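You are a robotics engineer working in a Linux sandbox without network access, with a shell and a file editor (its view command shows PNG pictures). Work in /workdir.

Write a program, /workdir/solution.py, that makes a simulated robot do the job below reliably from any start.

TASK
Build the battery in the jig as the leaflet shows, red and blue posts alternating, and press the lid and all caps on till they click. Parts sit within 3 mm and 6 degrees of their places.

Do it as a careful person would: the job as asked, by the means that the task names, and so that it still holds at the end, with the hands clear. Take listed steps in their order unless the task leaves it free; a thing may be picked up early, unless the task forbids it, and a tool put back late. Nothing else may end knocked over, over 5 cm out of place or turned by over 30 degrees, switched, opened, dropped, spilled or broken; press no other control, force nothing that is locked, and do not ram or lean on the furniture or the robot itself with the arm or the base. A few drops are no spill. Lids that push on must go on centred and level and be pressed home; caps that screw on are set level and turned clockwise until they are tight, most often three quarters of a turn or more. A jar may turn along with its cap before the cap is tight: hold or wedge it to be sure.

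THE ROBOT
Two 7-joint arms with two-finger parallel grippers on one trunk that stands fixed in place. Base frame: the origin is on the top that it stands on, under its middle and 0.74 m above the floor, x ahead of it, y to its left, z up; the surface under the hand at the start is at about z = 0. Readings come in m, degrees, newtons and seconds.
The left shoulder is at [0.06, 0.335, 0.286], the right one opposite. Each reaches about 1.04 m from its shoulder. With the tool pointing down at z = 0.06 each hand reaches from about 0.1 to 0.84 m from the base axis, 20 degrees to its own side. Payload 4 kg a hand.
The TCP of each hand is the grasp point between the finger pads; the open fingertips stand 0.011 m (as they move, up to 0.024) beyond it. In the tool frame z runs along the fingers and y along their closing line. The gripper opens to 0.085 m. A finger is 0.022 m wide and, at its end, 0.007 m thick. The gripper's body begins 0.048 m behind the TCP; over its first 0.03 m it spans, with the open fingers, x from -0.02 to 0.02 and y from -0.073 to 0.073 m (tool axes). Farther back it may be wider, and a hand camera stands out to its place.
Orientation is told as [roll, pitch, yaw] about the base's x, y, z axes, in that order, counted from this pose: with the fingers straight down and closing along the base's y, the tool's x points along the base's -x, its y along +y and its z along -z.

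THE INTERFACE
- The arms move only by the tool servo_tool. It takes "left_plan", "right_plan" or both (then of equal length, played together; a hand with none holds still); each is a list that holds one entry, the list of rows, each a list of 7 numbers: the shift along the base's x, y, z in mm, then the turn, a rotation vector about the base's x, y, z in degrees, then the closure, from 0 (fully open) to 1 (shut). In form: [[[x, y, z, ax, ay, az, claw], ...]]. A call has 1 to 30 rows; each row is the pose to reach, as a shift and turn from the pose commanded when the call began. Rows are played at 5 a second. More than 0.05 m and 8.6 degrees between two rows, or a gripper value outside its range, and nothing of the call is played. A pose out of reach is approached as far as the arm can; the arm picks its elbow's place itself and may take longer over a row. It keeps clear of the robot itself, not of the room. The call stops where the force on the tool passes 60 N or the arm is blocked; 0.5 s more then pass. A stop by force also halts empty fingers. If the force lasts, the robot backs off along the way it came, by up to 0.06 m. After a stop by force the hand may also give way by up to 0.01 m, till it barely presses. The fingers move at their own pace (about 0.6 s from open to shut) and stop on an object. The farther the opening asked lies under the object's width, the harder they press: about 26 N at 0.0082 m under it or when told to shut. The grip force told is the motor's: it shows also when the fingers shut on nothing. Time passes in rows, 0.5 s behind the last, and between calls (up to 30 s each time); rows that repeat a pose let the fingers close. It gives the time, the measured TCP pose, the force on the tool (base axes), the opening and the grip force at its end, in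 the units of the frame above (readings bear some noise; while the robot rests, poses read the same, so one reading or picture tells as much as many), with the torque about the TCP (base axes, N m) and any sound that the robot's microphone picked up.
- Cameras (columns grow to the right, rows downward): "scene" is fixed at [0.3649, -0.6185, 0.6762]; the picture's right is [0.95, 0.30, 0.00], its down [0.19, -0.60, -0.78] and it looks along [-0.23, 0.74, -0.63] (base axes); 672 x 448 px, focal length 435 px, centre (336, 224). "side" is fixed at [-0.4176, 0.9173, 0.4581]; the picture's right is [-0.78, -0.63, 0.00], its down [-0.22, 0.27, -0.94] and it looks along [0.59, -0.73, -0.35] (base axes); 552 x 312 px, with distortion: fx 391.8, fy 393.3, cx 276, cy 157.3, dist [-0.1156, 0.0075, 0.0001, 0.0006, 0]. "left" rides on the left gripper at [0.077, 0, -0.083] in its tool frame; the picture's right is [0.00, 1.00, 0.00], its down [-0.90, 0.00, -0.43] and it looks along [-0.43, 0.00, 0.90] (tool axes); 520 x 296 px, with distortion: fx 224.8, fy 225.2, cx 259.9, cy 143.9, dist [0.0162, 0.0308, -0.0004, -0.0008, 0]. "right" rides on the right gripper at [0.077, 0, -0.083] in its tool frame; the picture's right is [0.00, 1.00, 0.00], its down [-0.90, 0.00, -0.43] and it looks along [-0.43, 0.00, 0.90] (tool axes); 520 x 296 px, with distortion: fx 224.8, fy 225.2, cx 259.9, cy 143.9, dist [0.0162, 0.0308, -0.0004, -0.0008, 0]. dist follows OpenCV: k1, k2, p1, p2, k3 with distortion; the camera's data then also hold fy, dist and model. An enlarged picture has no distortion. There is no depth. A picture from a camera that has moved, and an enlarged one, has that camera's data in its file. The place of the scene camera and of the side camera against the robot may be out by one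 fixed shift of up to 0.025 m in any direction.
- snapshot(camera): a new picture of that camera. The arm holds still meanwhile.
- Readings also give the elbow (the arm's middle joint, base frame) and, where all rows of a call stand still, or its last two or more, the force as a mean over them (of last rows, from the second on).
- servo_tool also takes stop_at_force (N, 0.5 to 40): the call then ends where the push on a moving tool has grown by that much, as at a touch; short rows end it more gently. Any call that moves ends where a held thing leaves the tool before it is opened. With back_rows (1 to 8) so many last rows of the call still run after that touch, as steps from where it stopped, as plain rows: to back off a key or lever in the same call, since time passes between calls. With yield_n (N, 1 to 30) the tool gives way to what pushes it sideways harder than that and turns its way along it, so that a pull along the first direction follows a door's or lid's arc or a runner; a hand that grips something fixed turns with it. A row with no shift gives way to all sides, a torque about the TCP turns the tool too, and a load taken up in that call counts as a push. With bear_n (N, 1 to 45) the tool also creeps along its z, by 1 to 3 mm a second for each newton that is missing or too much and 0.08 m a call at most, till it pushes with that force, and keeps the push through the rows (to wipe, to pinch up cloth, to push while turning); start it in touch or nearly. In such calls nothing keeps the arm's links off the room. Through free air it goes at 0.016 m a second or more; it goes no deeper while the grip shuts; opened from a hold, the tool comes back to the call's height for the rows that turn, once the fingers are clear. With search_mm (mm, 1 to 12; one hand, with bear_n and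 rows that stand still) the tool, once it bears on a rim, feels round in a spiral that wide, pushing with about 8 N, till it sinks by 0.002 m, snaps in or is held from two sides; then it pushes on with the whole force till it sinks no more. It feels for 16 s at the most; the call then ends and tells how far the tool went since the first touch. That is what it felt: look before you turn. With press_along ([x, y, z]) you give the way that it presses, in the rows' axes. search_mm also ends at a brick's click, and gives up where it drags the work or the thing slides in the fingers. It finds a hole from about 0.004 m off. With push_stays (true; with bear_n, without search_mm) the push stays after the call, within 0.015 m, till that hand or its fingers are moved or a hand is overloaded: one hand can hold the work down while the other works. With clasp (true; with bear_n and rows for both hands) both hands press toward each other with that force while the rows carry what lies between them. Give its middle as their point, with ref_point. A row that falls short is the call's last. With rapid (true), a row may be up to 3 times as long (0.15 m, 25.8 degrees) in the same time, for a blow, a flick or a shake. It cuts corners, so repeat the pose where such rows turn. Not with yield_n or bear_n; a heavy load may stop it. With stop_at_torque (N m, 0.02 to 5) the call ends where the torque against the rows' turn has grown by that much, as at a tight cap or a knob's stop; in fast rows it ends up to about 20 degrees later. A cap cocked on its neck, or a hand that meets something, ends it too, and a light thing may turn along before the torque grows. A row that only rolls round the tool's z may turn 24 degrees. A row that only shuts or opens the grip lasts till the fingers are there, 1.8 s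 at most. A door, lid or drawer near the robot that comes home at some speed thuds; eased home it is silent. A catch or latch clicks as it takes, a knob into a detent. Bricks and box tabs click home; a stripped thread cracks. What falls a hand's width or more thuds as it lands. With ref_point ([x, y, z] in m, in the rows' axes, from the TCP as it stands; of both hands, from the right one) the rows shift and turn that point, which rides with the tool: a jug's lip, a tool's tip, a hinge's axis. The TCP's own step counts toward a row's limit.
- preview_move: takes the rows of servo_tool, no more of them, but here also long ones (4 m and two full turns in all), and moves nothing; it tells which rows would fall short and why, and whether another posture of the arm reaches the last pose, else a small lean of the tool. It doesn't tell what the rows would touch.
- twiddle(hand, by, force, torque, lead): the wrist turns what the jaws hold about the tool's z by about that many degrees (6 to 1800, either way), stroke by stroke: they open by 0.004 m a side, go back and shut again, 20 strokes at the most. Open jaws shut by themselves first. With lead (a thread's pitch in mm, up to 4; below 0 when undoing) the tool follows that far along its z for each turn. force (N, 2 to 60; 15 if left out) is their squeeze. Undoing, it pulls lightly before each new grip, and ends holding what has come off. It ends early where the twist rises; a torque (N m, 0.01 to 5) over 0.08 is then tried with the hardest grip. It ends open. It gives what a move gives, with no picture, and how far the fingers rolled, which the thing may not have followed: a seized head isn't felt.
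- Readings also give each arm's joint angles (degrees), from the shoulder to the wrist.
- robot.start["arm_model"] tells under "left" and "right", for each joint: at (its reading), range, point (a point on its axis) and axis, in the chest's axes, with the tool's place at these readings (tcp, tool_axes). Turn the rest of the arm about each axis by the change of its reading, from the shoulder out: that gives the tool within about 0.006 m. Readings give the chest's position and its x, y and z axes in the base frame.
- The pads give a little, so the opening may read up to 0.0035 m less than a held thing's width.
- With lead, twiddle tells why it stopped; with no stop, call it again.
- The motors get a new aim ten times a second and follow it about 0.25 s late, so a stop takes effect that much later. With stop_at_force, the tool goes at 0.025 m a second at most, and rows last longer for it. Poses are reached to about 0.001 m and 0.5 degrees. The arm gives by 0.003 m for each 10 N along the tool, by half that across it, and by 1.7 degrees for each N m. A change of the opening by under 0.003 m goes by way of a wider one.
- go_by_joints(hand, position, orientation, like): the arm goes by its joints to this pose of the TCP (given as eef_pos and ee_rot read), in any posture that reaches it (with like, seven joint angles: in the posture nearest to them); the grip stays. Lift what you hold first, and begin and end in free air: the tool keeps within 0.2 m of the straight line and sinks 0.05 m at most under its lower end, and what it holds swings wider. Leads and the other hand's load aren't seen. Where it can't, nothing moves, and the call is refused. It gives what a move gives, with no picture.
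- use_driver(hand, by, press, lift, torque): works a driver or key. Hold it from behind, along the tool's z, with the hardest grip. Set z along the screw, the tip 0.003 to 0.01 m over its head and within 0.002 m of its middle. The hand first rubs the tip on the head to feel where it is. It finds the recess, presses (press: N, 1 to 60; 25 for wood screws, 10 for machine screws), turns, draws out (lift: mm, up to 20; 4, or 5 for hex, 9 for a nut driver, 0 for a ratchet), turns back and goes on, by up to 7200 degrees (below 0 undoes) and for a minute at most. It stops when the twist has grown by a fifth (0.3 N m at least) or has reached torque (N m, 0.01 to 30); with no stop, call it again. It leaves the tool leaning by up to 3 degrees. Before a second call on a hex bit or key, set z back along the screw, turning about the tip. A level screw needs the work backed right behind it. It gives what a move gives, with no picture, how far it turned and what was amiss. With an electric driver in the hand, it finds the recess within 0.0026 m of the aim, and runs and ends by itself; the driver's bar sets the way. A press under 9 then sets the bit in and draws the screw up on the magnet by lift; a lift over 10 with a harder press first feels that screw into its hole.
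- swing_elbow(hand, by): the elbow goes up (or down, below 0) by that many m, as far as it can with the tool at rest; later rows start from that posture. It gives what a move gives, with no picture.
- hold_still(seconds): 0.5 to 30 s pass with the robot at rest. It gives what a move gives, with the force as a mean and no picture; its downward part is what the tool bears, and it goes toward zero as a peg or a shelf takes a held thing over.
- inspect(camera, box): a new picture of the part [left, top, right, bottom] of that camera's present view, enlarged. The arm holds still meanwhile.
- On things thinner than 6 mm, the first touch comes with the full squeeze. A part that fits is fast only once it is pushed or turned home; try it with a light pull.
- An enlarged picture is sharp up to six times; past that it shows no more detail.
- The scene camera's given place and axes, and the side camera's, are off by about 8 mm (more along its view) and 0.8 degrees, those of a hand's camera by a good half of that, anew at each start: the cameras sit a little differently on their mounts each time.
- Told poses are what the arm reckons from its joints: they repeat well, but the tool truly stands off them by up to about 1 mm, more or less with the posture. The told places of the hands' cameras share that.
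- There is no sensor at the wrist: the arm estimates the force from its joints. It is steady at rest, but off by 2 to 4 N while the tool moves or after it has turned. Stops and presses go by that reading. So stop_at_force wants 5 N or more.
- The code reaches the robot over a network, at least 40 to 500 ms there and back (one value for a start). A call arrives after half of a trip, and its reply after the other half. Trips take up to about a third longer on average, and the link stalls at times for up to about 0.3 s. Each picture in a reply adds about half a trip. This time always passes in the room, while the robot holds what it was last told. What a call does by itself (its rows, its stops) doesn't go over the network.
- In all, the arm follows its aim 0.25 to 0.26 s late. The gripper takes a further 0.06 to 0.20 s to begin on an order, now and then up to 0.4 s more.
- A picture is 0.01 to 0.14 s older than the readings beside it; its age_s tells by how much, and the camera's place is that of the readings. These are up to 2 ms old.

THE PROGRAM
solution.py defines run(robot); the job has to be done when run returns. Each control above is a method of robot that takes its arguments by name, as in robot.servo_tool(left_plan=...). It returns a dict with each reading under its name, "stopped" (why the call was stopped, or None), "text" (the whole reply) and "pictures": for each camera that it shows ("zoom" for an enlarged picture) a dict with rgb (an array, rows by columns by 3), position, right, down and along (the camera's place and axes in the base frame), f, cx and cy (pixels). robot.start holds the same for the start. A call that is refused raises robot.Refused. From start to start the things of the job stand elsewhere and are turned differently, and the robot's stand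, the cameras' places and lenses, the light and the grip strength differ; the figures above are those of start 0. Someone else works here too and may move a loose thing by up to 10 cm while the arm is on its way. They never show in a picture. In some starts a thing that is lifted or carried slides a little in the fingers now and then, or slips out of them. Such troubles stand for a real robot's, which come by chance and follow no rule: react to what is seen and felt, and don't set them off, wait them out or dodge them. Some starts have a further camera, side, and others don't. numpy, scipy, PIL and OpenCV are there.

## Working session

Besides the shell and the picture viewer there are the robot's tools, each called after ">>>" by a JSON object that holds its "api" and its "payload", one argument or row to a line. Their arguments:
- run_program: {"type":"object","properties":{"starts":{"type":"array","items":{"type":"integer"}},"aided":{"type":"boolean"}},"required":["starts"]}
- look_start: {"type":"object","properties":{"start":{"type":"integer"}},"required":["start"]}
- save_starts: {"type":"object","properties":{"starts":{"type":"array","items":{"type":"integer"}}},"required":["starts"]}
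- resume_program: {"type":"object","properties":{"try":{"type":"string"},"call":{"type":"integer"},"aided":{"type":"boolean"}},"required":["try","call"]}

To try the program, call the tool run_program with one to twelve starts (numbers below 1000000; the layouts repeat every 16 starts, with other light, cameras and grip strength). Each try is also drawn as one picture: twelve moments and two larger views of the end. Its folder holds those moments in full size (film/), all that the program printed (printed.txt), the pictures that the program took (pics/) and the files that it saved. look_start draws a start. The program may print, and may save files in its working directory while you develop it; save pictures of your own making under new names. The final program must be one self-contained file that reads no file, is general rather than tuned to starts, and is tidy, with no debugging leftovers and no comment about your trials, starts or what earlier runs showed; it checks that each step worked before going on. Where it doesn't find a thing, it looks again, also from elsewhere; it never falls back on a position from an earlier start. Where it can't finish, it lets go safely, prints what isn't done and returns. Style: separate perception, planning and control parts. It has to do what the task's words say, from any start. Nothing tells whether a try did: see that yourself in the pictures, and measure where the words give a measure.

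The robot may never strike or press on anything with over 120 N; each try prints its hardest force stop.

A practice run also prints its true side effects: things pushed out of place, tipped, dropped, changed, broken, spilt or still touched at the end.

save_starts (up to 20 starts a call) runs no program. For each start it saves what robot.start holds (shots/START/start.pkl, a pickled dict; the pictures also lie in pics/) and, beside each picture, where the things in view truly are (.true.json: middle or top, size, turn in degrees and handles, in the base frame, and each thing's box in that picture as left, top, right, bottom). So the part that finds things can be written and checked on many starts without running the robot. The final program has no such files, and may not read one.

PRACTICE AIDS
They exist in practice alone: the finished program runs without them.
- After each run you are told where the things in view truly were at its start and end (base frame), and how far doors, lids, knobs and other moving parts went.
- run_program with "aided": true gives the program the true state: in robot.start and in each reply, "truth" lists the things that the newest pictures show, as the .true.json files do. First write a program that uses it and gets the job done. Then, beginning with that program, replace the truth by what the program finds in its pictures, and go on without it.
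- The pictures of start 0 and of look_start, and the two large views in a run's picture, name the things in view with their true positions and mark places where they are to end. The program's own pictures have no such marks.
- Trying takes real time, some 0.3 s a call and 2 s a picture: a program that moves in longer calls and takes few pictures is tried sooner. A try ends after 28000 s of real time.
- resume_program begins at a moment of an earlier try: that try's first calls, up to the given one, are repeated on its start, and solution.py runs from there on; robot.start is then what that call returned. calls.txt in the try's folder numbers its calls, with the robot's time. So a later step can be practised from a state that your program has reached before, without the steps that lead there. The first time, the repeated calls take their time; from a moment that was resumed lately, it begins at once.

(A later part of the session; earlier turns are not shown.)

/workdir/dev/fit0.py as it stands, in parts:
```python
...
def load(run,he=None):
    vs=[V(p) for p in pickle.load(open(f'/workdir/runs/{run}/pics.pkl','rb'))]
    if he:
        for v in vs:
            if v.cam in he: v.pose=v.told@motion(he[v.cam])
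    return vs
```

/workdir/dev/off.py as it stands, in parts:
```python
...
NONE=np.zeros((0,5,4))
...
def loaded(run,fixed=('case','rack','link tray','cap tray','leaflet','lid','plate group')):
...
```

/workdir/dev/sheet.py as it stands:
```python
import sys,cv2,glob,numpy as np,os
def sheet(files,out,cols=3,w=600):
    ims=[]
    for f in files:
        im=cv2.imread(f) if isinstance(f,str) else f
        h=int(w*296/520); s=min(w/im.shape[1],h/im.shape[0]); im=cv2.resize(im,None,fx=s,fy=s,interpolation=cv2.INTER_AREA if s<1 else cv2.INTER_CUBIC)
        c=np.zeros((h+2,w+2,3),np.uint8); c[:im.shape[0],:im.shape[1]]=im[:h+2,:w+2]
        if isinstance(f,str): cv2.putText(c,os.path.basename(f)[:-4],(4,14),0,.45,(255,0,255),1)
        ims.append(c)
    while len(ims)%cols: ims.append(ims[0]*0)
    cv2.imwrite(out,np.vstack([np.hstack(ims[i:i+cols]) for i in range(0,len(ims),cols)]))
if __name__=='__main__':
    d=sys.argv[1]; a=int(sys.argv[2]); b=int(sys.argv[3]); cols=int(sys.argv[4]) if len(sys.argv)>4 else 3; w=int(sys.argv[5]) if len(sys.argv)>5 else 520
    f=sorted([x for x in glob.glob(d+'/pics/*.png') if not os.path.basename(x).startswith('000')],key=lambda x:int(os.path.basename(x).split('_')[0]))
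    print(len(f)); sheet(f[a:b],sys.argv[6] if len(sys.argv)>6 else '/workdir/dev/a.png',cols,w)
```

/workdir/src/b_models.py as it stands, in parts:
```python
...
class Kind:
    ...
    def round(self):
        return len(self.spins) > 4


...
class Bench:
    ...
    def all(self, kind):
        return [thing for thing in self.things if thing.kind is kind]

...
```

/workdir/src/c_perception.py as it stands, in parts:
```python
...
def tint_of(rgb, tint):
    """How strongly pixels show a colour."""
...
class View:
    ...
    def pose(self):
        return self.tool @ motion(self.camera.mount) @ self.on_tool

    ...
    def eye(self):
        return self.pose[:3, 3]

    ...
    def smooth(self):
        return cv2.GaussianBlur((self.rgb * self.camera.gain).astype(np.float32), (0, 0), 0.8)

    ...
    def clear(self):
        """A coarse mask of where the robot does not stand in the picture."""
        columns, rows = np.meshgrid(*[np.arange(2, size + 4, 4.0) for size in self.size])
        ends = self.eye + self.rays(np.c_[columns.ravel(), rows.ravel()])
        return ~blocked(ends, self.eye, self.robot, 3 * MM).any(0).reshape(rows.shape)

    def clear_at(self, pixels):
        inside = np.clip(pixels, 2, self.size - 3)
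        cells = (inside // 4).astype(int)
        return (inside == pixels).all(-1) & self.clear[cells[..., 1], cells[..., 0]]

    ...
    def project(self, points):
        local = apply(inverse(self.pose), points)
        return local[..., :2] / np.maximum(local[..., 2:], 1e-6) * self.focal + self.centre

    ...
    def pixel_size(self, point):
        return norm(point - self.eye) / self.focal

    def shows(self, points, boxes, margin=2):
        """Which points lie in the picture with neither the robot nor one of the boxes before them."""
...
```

View /workdir/runs/021_start24/film.png

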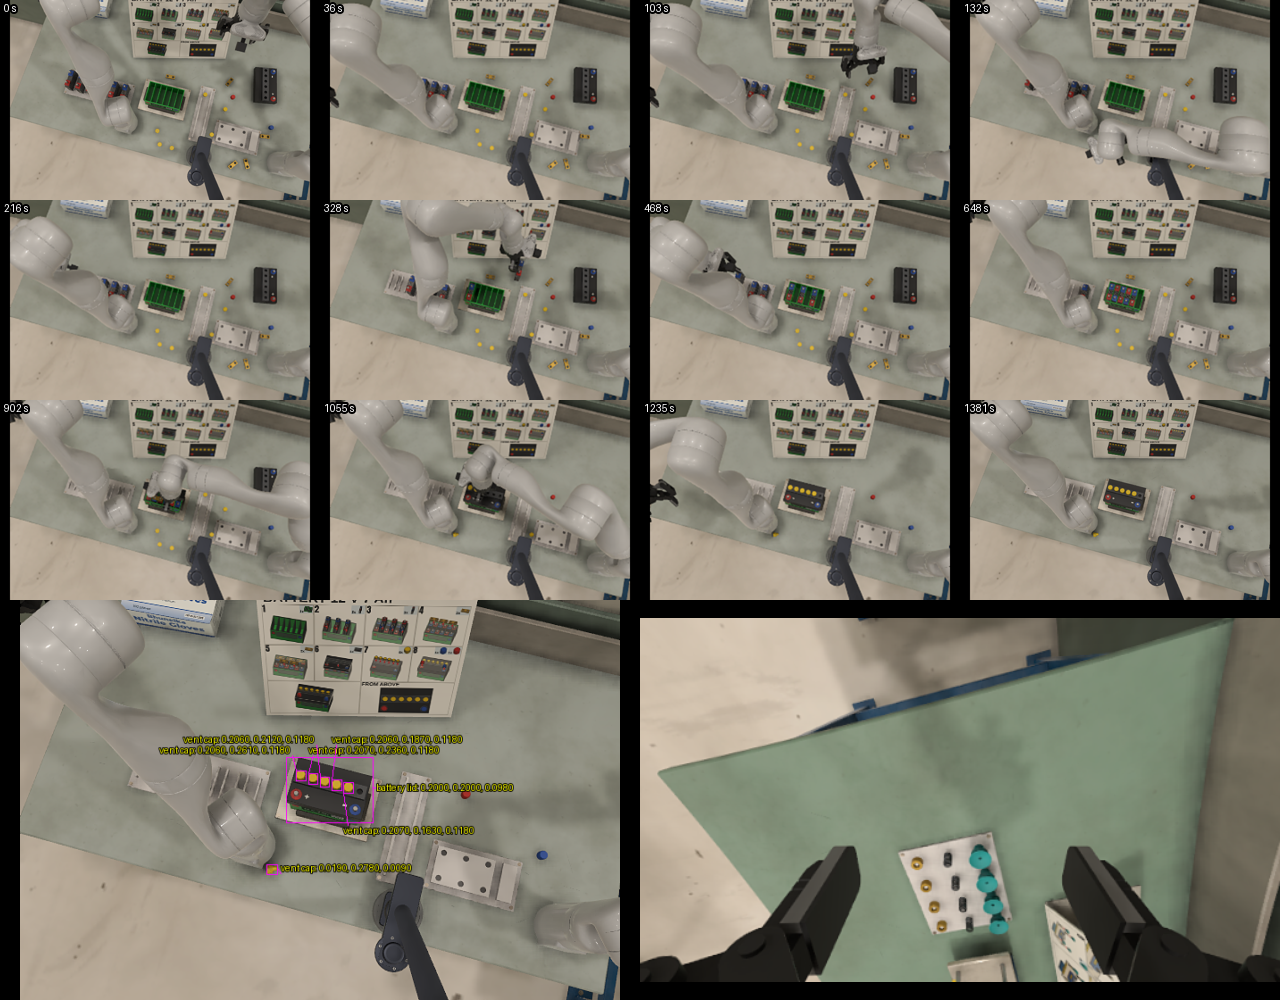

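```bash
cd /workdir && grep -n "#43[0-9] \|#44[0-2] \|#42[5-9] " runs/021_start24/log.txt | cut -c1-190; cat > dev/t11.py <<'E'
import sys; sys.path.insert(0,'dev')
from off import *
run=sys.argv[1]; P=np.array(eval(sys.argv[2])); n0=int(sys.argv[3])
V,pilot,bench=loaded(run)
ims=[]
for n,v in V.items():
    if n<n0: continue
    px=v.project(P)
    if (px>0).all() and (px<v.size).all() and (P-v.eye)@v.pose[:3,2]>0:
        sh=v.shows(P[None],NONE)[0]; cl=v.clear_at(px); t=tint_of(v.smooth(),'yellow')[int(px[1]),int(px[0])]
        print(n,'L' if v.camera is pilot.arms[0].camera else 'R',px.round(),sh,cl,round(float(t),2),v.eye.round(2), v.wide)
        if t>.2:
            im=v.rgb[...,::-1].copy(); m=cv2.resize(v.clear.astype(np.uint8),None,fx=4,fy=4,interpolation=0)[:im.shape[0],:im.shape[1]]
            im[m==0]=(im[m==0]*[1,.7,.7]).astype(np.uint8); cv2.circle(im,tuple(px.astype(int)),14,(255,0,255),1); cv2.putText(im,str(n),(4,20),0,.7,(255,0,255),2); ims.append(im)
if ims: sheet(ims[:12],'/tmp/a.png',3,520)
E
python3 dev/t11.py 021_start24 "(0.019,0.278,0.009)" 434
```

```text
431:965s #425   reply [0.2064, 0.2612, 0.144] F [-0.7, -1.0, 0.8] w 0.0179 stopped in row 8 (right hand): the force on the tool changed by as much as was asked; the commanded pose now lies o
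432:965s #425 lower off [0.5 1.  4.1] 
433:968s #426   reply [0.2063, 0.2613, 0.1405] F [-1.8, -1.6, 0.5] w 0.0179 heard: snap, pop | stopped in row 13 (right hand): the force on the tool changed by as much as was asked; the comm
434:970s #427   reply [0.2067, 0.2604, 0.1406] F [-1.2, -2.4, -0.8] w 0.0269 heard: snap
435:970s #427 set_fingers 26.9 -> 26.9 F [-1.2, -2.4, -0.8] 
436:971s #429   refit  vent cap sup 0.84 [206.9 261.3 116.6 yaw -104.7 tilt 0.1] moved [ 0.7 -0.5  0.2] [-0.  0. -0.] 
437:971s #429 advance vent cap of cell 1
438:971s #429 fill DONE vent cap of cell 1 clicks 2 cpu 4.9
439:971s #429 advance vent cap of cell 2
440:971s #429 take right vent cap [57.7 193.5 11.0 yaw -141.5 tilt 0.0] w 18 lean 0 in tool [ 0.   0.  25.2]
441:980s #430 go right [57.2 193.9 85.5 yaw 143.6 tilt 179.7] q [86 43 -7 87  6 51 48] 
442:980s #431   refit  vent cap sup 1.00 [57.0 194.0 11.1 yaw -141.5 tilt 0.0] moved [-0.7  0.5  0.1] [ 0.  0. -0.] 
443:985s #433 set_fingers 0.0 -> 0.0 F [-0.1, -0.1, -0.7] 
444:986s #434 set_fingers 30.0 -> 30.0 F [0.0, -0.1, -1.0] 
445:986s #434 __init__ TROUBLE a vent cap has gone 
446:988s #435 advance vent cap of cell 2
447:990s #436 go right [-12.9 184.7 250.9 yaw 128.0 tilt 179.9] q [95 31 -5 74  3 74 28] 
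448:994s #438 go right [114.9 187.5 249.4 yaw 54.2 tilt 179.9] q [ 92  31  13  75  -7  74 -24] 
449:1002s #441 go right [104.4 87.5 249.6 yaw -125.9 tilt 179.9] q [ 67  20 -23  95   8  67 142] 
450:1002s #442 find_small yellow [194. 266.  12.] views [] none 
451:1002s #442 take right vent cap [263.0 33.5 17.7 yaw -1.1 tilt 0.0] w 18 lean 0 in tool [ 0.   0.  25.2]
437 R [297.  54.] True False 0.89 [-0.06  0.24  0.33] False
439 R [165. 102.] True False 0.76 [0.16 0.25 0.33] False
442 R [337. 188.] True False 0.82 [0.06 0.03 0.33] False
450 R [56. 34.] False False 0.0 [0.21 0.31 0.25] False
464 R [56. 25.] False False 0.78 [0.21 0.29 0.26] False
478 R [58. 20.] True False 0.75 [0.21 0.26 0.26] False
504 L [74. 42.] True False 0.79 [0.2  0.21 0.28] False
512 L [86. 84.] True False 0.77 [ 0.13 -0.07  0.47] True
515 L [72. 86.] True False 0.73 [ 0.29 -0.    0.47] True
517 L [58. 81.] True False 0.71 [0.4  0.12 0.47] True
520 L [49. 73.] True True 0.65 [0.46 0.27 0.47] True
522 L [43. 57.] False False 0.0 [0.45 0.44 0.47] True
525 L [44. 44.] False False 0.0 [0.37 0.59 0.47] True
527 L [50. 33.] False False 0.0 [0.24 0.69 0.47] True
530 L [61. 23.] False False 0.0 [0.07 0.73 0.47] True
532 L [74. 21.] False False 0.41 [-0.09  0.7   0.47] True
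537 R [363. 157.] True False 0.82 [0.07 0.07 0.46] True
539 R [382.  34.] True False 0.65 [0.24 0.03 0.46] True
559 L [147. 120.] True False 0.73 [0.12 0.07 0.47] True
561 L [134. 120.] True False 0.72 [0.22 0.12 0.47] True
563 L [118. 115.] True False 0.7 [0.29 0.2  0.47] True
565 L [111. 107.] False False 0.38 [0.32 0.3  0.47] True
567 L [105.  93.] False False 0.0 [0.31 0.41 0.47] True
569 L [104.  79.] False False 0.0 [0.26 0.51 0.47] True
571 L [111.  67.] False False 0.0 [0.17 0.57 0.47] True
573 L [123.  59.] False False 0.0 [0.06 0.59 0.47] True
575 L [135.  54.] False False 0.41 [-0.05  0.57  0.47] True
578 R [423. 194.] True False 0.88 [ 0.06 -0.07  0.46] True
580 R [441.  67.] True False 0.86 [ 0.17 -0.09  0.46] True
598 L [50. 65.] True False 0.79 [ 0.14 -0.15  0.47] True
600 L [38. 65.] True False 0.74 [ 0.33 -0.07  0.47] True
602 L [22. 60.] True False 0.67 [0.47 0.07 0.47] True
604 L [16. 53.] True False 0.67 [0.54 0.26 0.47] True
606 L [ 8. 24.] False False 0.0 [0.43 0.64 0.47] True
608 L [15. 12.] False False 0.0 [0.28 0.76 0.47] True
610 L [26.  5.] False False 0.0 [0.08 0.81 0.47] True
617 R [329. 138.] True False 0.81 [0.08 0.15 0.46] True
619 R [347.  13.] True False 0.76 [0.28 0.1  0.46] True
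636 L [121. 105.] True False 0.73 [0.12 0.01 0.47] True
638 L [106. 105.] True False 0.73 [0.25 0.07 0.47] True
640 L [ 93. 102.] True False 0.7 [0.34 0.16 0.47] True
642 L [84. 89.] False False 0.55 [0.38 0.29 0.47] True
644 L [79. 79.] False False 0.0 [0.37 0.42 0.47] True
646 L [79. 64.] False False 0.0 [0.3  0.54 0.47] True
648 L [85. 53.] False False 0.0 [0.2  0.62 0.47] True
651 L [94. 44.] False False 0.0 [0.07 0.65 0.47] True
654 L [110.  39.] False False 0.4 [-0.07  0.63  0.47] True
658 R [397. 177.] True False 0.72 [ 0.06 -0.01  0.46] True
660 R [416.  52.] True False 0.68 [ 0.2  -0.04  0.46] True
```

```bash
cd /workdir && grep -n "TROUBLE" -B6 -A8 runs/021_start28/log.txt | cut -c1-170 | head -50; python3 - <<'E'
import sys; sys.path.insert(0,'dev')
from off import *
for s in (19,20,23,24,25,27,28,30):
    with open(f'runs/021_start{s}/rec.pkl','rb') as f: r=pickle.load(f)[2]
    print(s,r['chest position'],r['arm_model']['right']['point'][:2])
E
```

```text
284-568s #278 advance cell link 4-5
285-568s #278 take right cell link [167.8 -319.2 7.8 yaw 8.6 tilt 90.0] w 41 lean 60 in tool [-4.  -0.  21.2]
286-582s #280   swing_elbow right [25.2, 13.1, 38.2, 90.5, -8.8, 83.4, -170.9]
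287-588s #282   swing_elbow right [-52.3, 57.6, 14.8, 123.8, -26.7, 64.6, -167.0]
288-588s #282 go right [177.2 -378.0 47.0 yaw 98.8 tilt 119.9] q [ -52   58   15  124  -27   65 -167] cpu 0.6
289-588s #283   refit  cell link sup 0.21 NONE moved [0. 0. 0.] [-0.  0. -0.] 
290:588s #283 __init__ TROUBLE a cell link is not where it was 
291-588s #283 advance cell link 4-5
292-596s #285 go right [467.6 -430.8 350.0 yaw -104.1 tilt 179.7] q [-23  15 -12  81   4  84 -93] 
293-599s #287 go right [430.7 -133.6 349.5 yaw -61.8 tilt 155.0] q [  26   20  -28   81   32   92 -117] 
294-604s #289 go right [203.2 -724.5 350.7 yaw -160.2 tilt 179.5] q [-60  15  14  82  -4  84 -86] 
295-604s #290 find_small yellow [ 192. -215.   12.] views [] none 
296-608s #291 go right [254.1 -433.4 159.8 yaw -177.4 tilt 154.7] q [ -15   20    3  121    8   64 -165] 
297-611s #293 go right [223.4 -182.6 159.6 yaw -108.4 tilt 154.9] q [  42   20  -14  121   13   65 -173] 
298-616s #296   swing_elbow right [73.8, 22.0, -23.4, 119.2, 36.8, 58.7, -141.1]
19 [-0.0001, 0.0, 0.2858] [[0.06, -0.33, -0.1283], [0.0608, -0.3353, 0.0]]
20 [-0.0002, -0.0001, 0.2858] [[0.06, -0.33, -0.1283], [0.0642, -0.3334, 0.0]]
23 [-0.0002, -0.0, 0.2858] [[0.06, -0.33, -0.1283], [0.0604, -0.3354, 0.0]]
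24 [0.0001, -0.0, 0.2859] [[0.06, -0.33, -0.1283], [0.0641, -0.3335, 0.0]]
25 [0.0001, -0.0, 0.2857] [[0.06, -0.33, -0.1283], [0.0573, -0.3346, 0.0]]
27 [-0.0, 0.0001, 0.2857] [[0.06, -0.33, -0.1283], [0.0641, -0.3335, 0.0]]
28 [0.0, -0.0, 0.2857] [[0.06, -0.33, -0.1283], [0.0594, -0.3353, 0.0]]
30 [-0.0001, 0.0001, 0.2858] [[0.06, -0.33, -0.1283], [0.0649, -0.3278, 0.0]]
```

View /workdir/runs/021_start28/film.png

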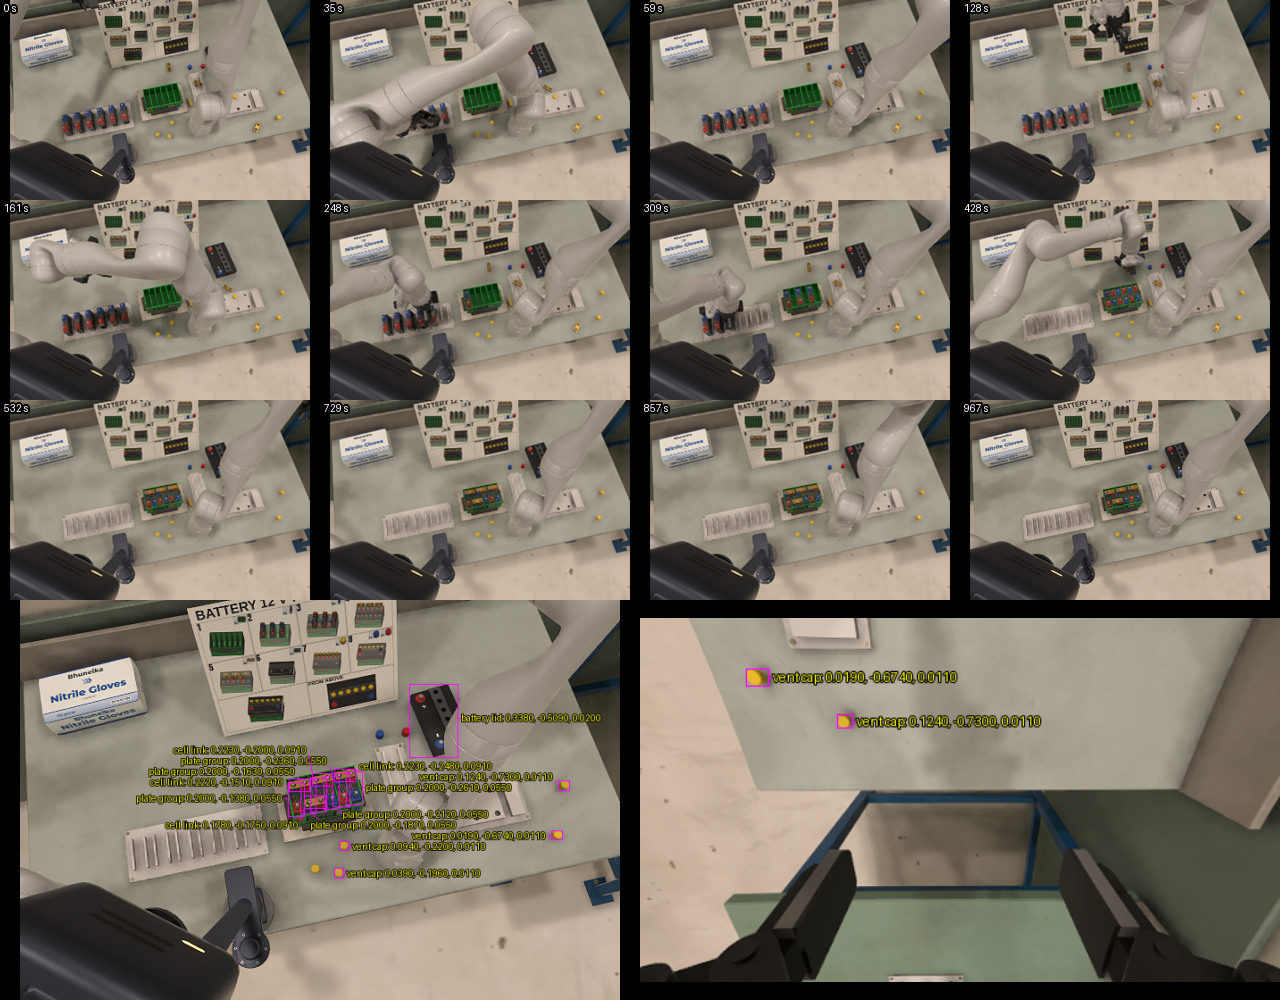

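```bash
cd /workdir && cat > dev/t12.py <<'E'
import sys; sys.path.insert(0,'dev')
from off import *
run=sys.argv[1]; P=np.array(eval(sys.argv[2])); n0=int(sys.argv[3])
V,pilot,bench=loaded(run)
L=[]
for n,v in V.items():
    if n<n0: continue
    px=v.project(P)
    if (px>10).all() and (px<v.size-10).all() and (P-v.eye)@v.pose[:3,2]>0:
        im=v.rgb[...,::-1].copy(); cv2.circle(im,tuple(px.astype(int)),4,(255,0,255),1); cv2.putText(im,str(n),(4,20),0,.7,(255,0,255),2); L.append((v.pixel_size(P),im))
L.sort(key=lambda a:a[0])
sheet([a[1] for a in L[:9]],'/tmp/a.png',3,520)
E
python3 dev/t12.py 021_start28 "(0.085,-0.319,0.008)" 283
```

```text
(no output)
```

View /tmp/a.png

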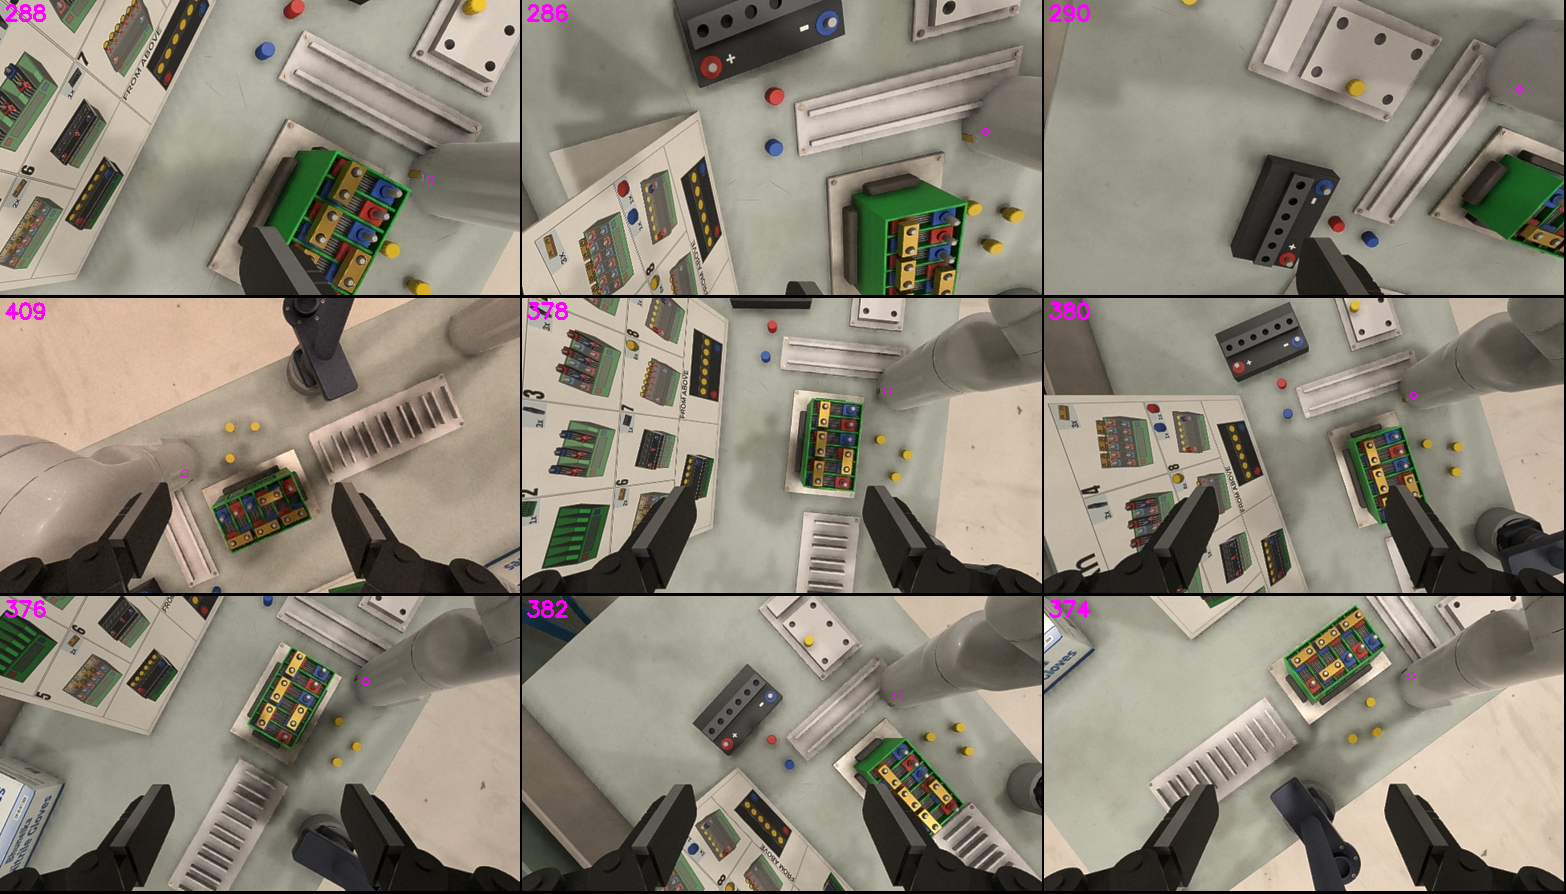

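```bash
cd /workdir && grep "heard\|DONE\|TROUBLE\| press \|drag" runs/021_start25/log.txt | sed 's/stopped in row.*//; s/  */ /g' | cut -c1-150 | tail -70
```

```text
264s #124 fill DONE plate group in cell 1 clicks 0 cpu 1.5
297s #139 fill DONE plate group in cell 3 clicks 0 cpu 1.2
329s #152 fill DONE plate group in cell 5 clicks 0 cpu 1.0
382s #171 fill DONE plate group in cell 2 clicks 0 cpu 1.2
426s #188 fill DONE plate group in cell 4 clicks 0 cpu 1.1
497s #213 fill DONE plate group in cell 6 clicks 0 cpu 7.2
528s #227 fill DONE cell link 1-2 clicks 0 cpu 1.6
572s #244 fill DONE cell link 3-4 clicks 0 cpu 1.4
598s #257 fill DONE cell link 5-6 clicks 0 cpu 1.1
685s #289 fill DONE cell link 2-3 clicks 0 cpu 10.5
766s #310 reply [0.262, 0.0932, 0.1159] F [2.1, -1.2, -0.2] w 0.0 heard: thud | 
767s #311 __init__ TROUBLE a cell link has slipped out of the fingers 
821s #337 fill DONE cell link 4-5 clicks 0 cpu 21.4
861s #353 reply [0.2058, -0.1003, 0.1277] F [0.3, 0.0, 0.0] w 0.0279 heard: snap | 
865s #356 fill DONE lid clicks 1 cpu 0.9
903s #369 reply [0.2072, -0.0387, 0.1416] F [-1.1, 0.9, 3.5] w 0.018 heard: snap, pop | 
907s #372 press [207.2 -36.6 116.7 yaw -75.1 tilt 0.0]
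916s #376 press [207.9 -38.2 118.9 yaw -75.1 tilt 0.0]
938s #385 reply [0.2084, -0.0389, 0.1781] F [-0.7, 0.5, -0.5] w 0.018 heard: pop
949s #391 reply [0.2075, -0.0382, 0.1416] F [0.2, 1.5, 4.2] w 0.018 heard: snap | 
952s #394 fill DONE vent cap of cell 1 clicks 1 cpu 6.2
982s #406 reply [0.2122, -0.0692, 0.1412] F [0.6, 0.7, 0.7] w 0.0268 heard: snap
984s #408 fill DONE vent cap of cell 2 clicks 2 cpu 3.1
1026s #425 reply [0.2074, -0.0887, 0.1432] F [0.7, -0.7, -0.4] w 0.0268 heard: snap
1028s #427 fill DONE vent cap of cell 3 clicks 3 cpu 2.3
1060s #437 __init__ TROUBLE a vent cap has slipped out of the fingers 
1124s #463 reply [0.2115, -0.1198, 0.1431] F [-1.8, -1.2, 1.1] w 0.018 heard: snap | 
1128s #466 fill DONE vent cap of cell 4 clicks 4 cpu 6.1
1166s #481 reply [0.2061, -0.1337, 0.1464] F [1.6, 0.5, -1.4] w 0.018 heard: snap | 
1169s #484 fill DONE vent cap of cell 5 clicks 5 cpu 1.2
1208s #494 reply [0.271, 0.0824, 0.099] F [-2.7, 0.3, -1.2] w 0.0 heard: thud | 
1209s #495 __init__ TROUBLE a vent cap has slipped out of the fingers 
1270s #518 __init__ TROUBLE a vent cap has been slid out of a corner 
1406s #565 reply [0.2176, -0.1735, 0.1376] F [-0.1, -0.2, -1.2] w 0.0176 heard: snap | 
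1409s #568 fill DONE vent cap of cell 6 clicks 6 cpu 23.2
1427s #574 reply [0.3169, -0.2277, 0.1602] F [0.1, 0.0, -1.5] w 0.0 heard: thud | 
1429s #575 __init__ TROUBLE a red terminal cap has slipped out of the fingers 
1548s #619 reply [0.1591, -0.0498, 0.1292] F [0.0, 1.8, -0.9] w 0.0187 heard: snap | 
1551s #622 fill DONE red terminal cap clicks 7 cpu 14.3
1582s #633 reply [0.1765, -0.16, 0.1305] F [-2.1, 5.2, 20.5] w 0.0187 heard: snap, pop
1585s #635 reply [0.1875, -0.1565, 0.1791] F [0.6, 1.0, 0.1] w 0.0279 heard: snap
1585s #636 fill DONE blue terminal cap clicks 8 cpu 1.5
1585s #636 press [200.3 -99.4 76.8 yaw -0.1 tilt 0.0]
1585s #636 __init__ TROUBLE no hand can press the part 
1585s #636 press [206.6 -36.6 117.2 yaw -75.1 tilt 0.0]
1596s #639 reply [0.2067, -0.0367, 0.1539] F [-0.2, 0.6, 4.7] w 0.0 heard: snap, pop | 
1598s #641 press [205.9 -61.4 116.8 yaw 179.9 tilt 0.0]
1610s #645 press [206.3 -86.3 118.6 yaw -0.1 tilt 0.0]
1620s #649 press [205.6 -110.9 117.1 yaw 104.9 tilt 0.0]
1630s #653 press [206.5 -136.1 121.3 yaw -135.1 tilt 0.0]
1641s #657 press [207.4 -162.1 121.1 yaw 134.9 tilt 0.0]
1652s #661 press [170.5 -37.6 114.5 yaw 44.9 tilt 0.0]
1662s #665 press [170.3 -161.3 114.1 yaw 59.9 tilt 0.0]
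```

View /workdir/runs/021_start25/film.png

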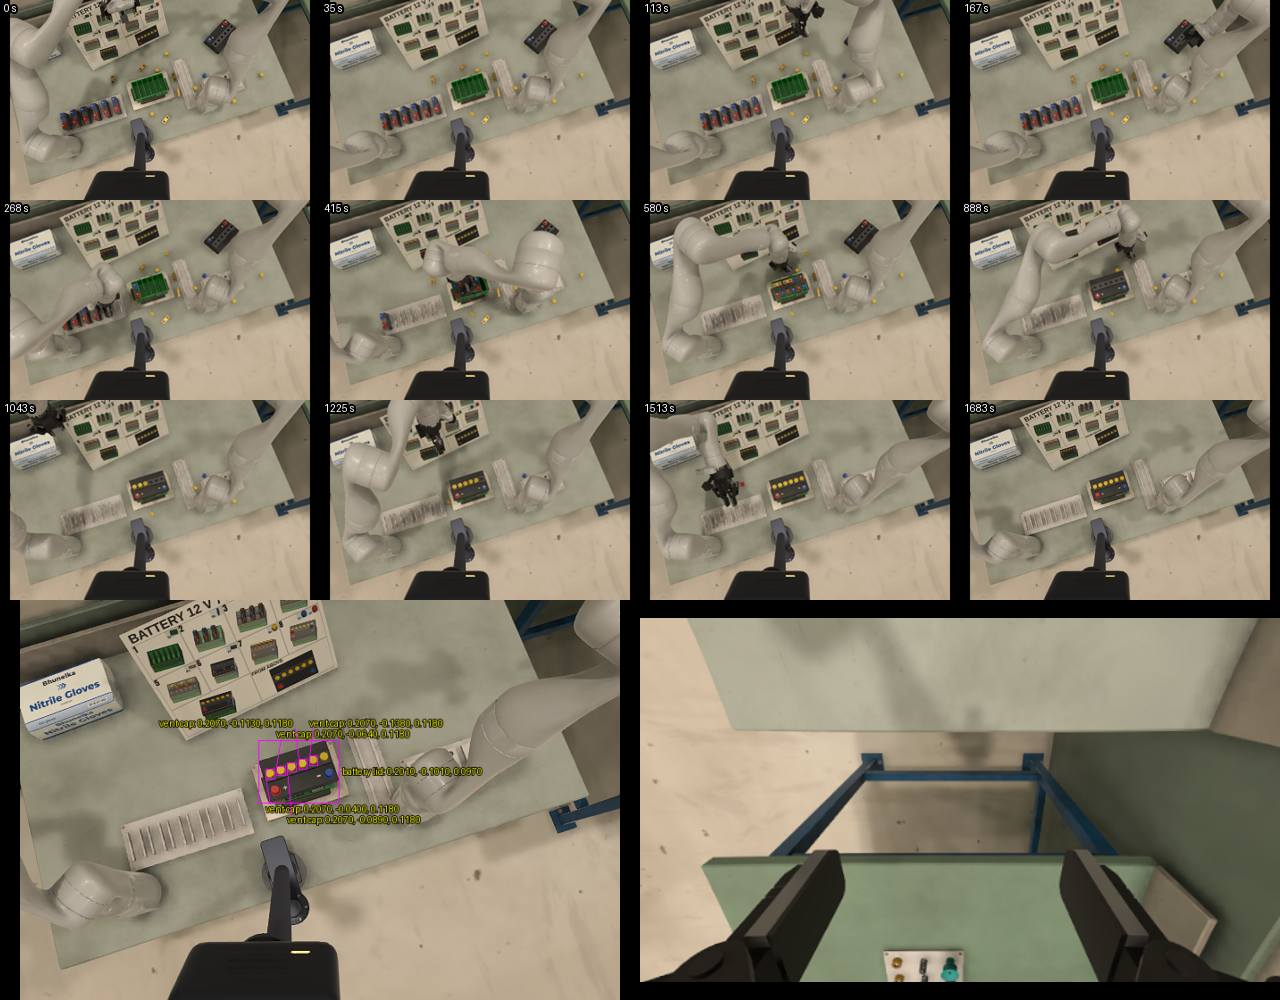

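```bash
cd /workdir && grep -ho "heard: [a-z, ]*" runs/*/log.txt | sort | uniq -c; grep -H "pop" runs/*/log.txt | sed 's/stopped in row.*/STOP/; s/  */ /g; s/log.txt//' | cut -c1-150; grep "#36[6-9] \|#37[0-9] \|#38[0-9] \|#39[0-4] \|#63[0-9] \|#64[01] " runs/021_start25/log.txt | sed 's/stopped in row.*/STOP/; s/  */ /g' | cut -c1-170
```

```text
      3 heard: pop
      2 heard: pop 
     44 heard: snap
     70 heard: snap 
      1 heard: snap, pop
      9 heard: snap, pop 
      1 heard: snap, snap
      1 heard: thud
      5 heard: thud 
      1 heard: thud, thud
runs/018_start6/:594s #365 reply [0.2061, -0.1391, 0.1427] F [-0.8, 0.7, 1.4] w 0.018 heard: snap, pop | STOP
runs/018_start6/:701s #432 reply [0.2041, -0.1919, 0.1433] F [-0.8, -0.8, -0.3] w 0.018 heard: pop | STOP
runs/018_start6/:750s #462 reply [0.2061, -0.212, 0.1768] F [-0.1, 0.2, -1.2] w 0.0176 heard: pop
runs/019_start18/:1352s #579 reply [0.1966, 0.0737, 0.1338] F [-0.8, -0.2, 0.2] w 0.0175 heard: snap, pop | STOP
runs/019_start26/:827s #410 reply [0.2068, -0.2318, 0.1451] F [-0.7, 1.6, 1.5] w 0.0176 heard: snap, pop | STOP
runs/020_start17/:1206s #559 reply [0.1656, 0.0632, 0.1327] F [1.5, 0.0, 0.4] w 0.0184 heard: snap, pop | STOP
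runs/021_start23/:742s #312 reply [0.2053, -0.139, 0.145] F [-0.6, 0.2, 1.8] w 0.0175 heard: snap, pop | STOP
runs/021_start24/:968s #426 reply [0.2063, 0.2613, 0.1405] F [-1.8, -1.6, 0.5] w 0.0179 heard: snap, pop | STOP
runs/021_start25/:903s #369 reply [0.2072, -0.0387, 0.1416] F [-1.1, 0.9, 3.5] w 0.018 heard: snap, pop | STOP
runs/021_start25/:938s #385 reply [0.2084, -0.0389, 0.1781] F [-0.7, 0.5, -0.5] w 0.018 heard: pop
runs/021_start25/:1582s #633 reply [0.1765, -0.16, 0.1305] F [-2.1, 5.2, 20.5] w 0.0187 heard: snap, pop
runs/021_start25/:1596s #639 reply [0.2067, -0.0367, 0.1539] F [-0.2, 0.6, 4.7] w 0.0 heard: snap, pop | STOP
runs/021_start27/:915s #431 reply [0.2082, 0.1819, 0.1459] F [0.2, 0.5, -0.5] w 0.018 heard: pop | STOP
runs/021_start30/:876s #441 reply [0.2074, -0.0392, 0.1437] F [-0.5, 1.0, 2.8] w 0.0179 heard: snap, pop | STOP
runs/021_start30/:905s #457 reply [0.2067, -0.0393, 0.1788] F [0.0, 1.1, -1.0] w 0.0179 heard: pop
894s #366 refit lid sup 0.94 [200.9 -99.6 76.5 yaw -0.0 tilt 0.0] moved [ 0.6 -0.3 -0.3] [-0. 0. -0.] 
900s #368 reply [0.2068, -0.0384, 0.1449] F [0.7, -0.7, 0.6] w 0.018 STOP
900s #368 lower off [-0. -0.5 3.1] 
903s #369 reply [0.2072, -0.0387, 0.1416] F [-1.1, 0.9, 3.5] w 0.018 heard: snap, pop | STOP
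905s #370 set_fingers 27.0 -> 26.8 F [-1.5, -0.3, 2.3] 
907s #372 refit vent cap sup 0.84 [207.7 -36.9 116.4 yaw -75.0 tilt 0.0] moved [0.8 1.3 0.6] [0. 0. 0.] 
907s #372 advance vent cap of cell 1
907s #372 press [207.2 -36.6 116.7 yaw -75.1 tilt 0.0]
910s #373 go left [208.0 -36.3 202.1 yaw -89.7 tilt 179.9] q [ 49 20 -24 104 10 57 12] 
915s #374 reply [0.2065, -0.0368, 0.154] F [-0.2, 1.6, 4.6] w 0.0 STOP
916s #376 refit vent cap sup 0.90 [207.9 -38.2 118.9 yaw -75.1 tilt 0.0] moved [ 0.7 -1.6 0.1] [0. 0. 0.] 
916s #376 advance vent cap of cell 1
916s #376 press [207.9 -38.2 118.9 yaw -75.1 tilt 0.0]
919s #377 go left [208.7 -38.1 205.2 yaw -90.2 tilt 179.9] q [ 49 21 -25 104 10 58 12] 
925s #378 reply [0.2076, -0.0383, 0.1538] F [-1.6, 1.4, 3.7] w 0.0 STOP
927s #380 refit vent cap sup 0.96 [207.9 -38.7 118.9 yaw -75.1 tilt 0.1] moved [ 0.1 -0.5 0.2] [-0. 0.1 0. ] 
927s #380 advance vent cap of cell 1
927s #380 take left vent cap [207.9 -38.7 118.9 yaw -75.1 tilt 0.0] w 18 lean 0 in tool [-0. 0. 25.2]
930s #381 go left [208.0 -38.4 193.7 yaw -90.3 tilt 179.9] q [ 49 21 -25 105 11 56 11] 
930s #382 refit vent cap sup 1.00 [207.7 -38.7 119.0 yaw -75.1 tilt 0.0] moved [-0.3 0.1 0.1] [-0. 0. -0.] 
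935s #384 set_fingers 0.0 -> 18.0 F [-0.2, 0.2, 0.1] 
938s #385 reply [0.2084, -0.0389, 0.1781] F [-0.7, 0.5, -0.5] w 0.018 heard: pop
938s #385 advance vent cap of cell 1
938s #385 put left seat [206.4 -37.9 116.6 yaw -75.1 tilt 0.0] lean 0
940s #386 go left [205.7 -37.8 175.9 yaw -89.8 tilt 179.9] q [ 50 23 -24 107 12 53 10] 
940s #387 refit held vent cap sup 0.96 [206.7 -38.1 151.2 yaw -75.1 tilt 0.6] moved [ 0.4 -0.7 0.7] [ 0.5 -0.2 -0. ] 
940s #388 refit lid sup 0.96 [201.3 -99.2 77.2 yaw -0.6 tilt 0.0] moved [1. 0.1 0.3] [-0. -0. 0.5] 
946s #390 reply [0.2073, -0.0377, 0.1455] F [0.2, -1.1, 2.7] w 0.018 STOP
946s #390 lower off [ 0.2 -0.3 3.9] 
949s #391 reply [0.2075, -0.0382, 0.1416] F [0.2, 1.5, 4.2] w 0.018 heard: snap | STOP
950s #392 set_fingers 27.0 -> 26.8 F [0.4, 1.0, 1.0] 
952s #394 refit vent cap sup 0.86 [208.1 -36.6 117.5 yaw -75.6 tilt 0.1] moved [0.2 1.2 0.2] [0.1 0. 0. ] 
952s #394 advance vent cap of cell 1
952s #394 fill DONE vent cap of cell 1 clicks 1 cpu 6.2
952s #394 advance vent cap of cell 2
952s #394 take left vent cap [280.9 -162.1 11.0 yaw -147.9 tilt 0.0] w 18 lean 0 in tool [-8. -0. 25.2]
1572s #630 refit lid sup 0.96 [201.2 -99.6 76.8 yaw -0.5 tilt 0.0] moved [ 0.9 -0.2 0. ] [-0.1 -0. 0.4] 
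1578s #632 reply [0.1757, -0.1588, 0.1393] F [-2.0, 0.8, 1.7] w 0.0185 STOP
1578s #632 lower off [-0.8 -0.3 4.7] 
1582s #633 reply [0.1765, -0.16, 0.1305] F [-2.1, 5.2, 20.5] w 0.0187 heard: snap, pop
1583s #634 set_fingers 27.7 -> 27.9 F [-0.5, 0.5, 1.8] 
1585s #635 reply [0.1875, -0.1565, 0.1791] F [0.6, 1.0, 0.1] w 0.0279 heard: snap
1585s #636 refit blue terminal cap sup 0.97 [170.8 -161.3 114.2 yaw 59.5 tilt 0.1] moved [ 0.1 -0.4 4. ] [0. 0.1 0. ] 
1585s #636 advance blue terminal cap
1585s #636 fill DONE blue terminal cap clicks 8 cpu 1.5
1585s #636 press [200.3 -99.4 76.8 yaw -0.1 tilt 0.0]
1585s #636 __init__ TROUBLE no hand can press the part 
1585s #636 press [206.6 -36.6 117.2 yaw -75.1 tilt 0.0]
1591s #638 swing_elbow left [58.1, 19.0, -13.0, 104.7, 5.2, 56.8, 106.6]
1591s #638 go left [206.9 -36.8 203.0 yaw -179.9 tilt 179.8] q [ 58 19 -13 105 5 57 107] 
1596s #639 reply [0.2067, -0.0367, 0.1539] F [-0.2, 0.6, 4.7] w 0.0 heard: snap, pop | STOP
1598s #641 refit vent cap sup 1.00 [207.7 -38.6 118.9 yaw -75.1 tilt 0.1] moved [ 1.1 -2. 0.2] [-0. 0. -0.] 
1598s #641 press [205.9 -61.4 116.8 yaw 179.9 tilt 0.0]
```

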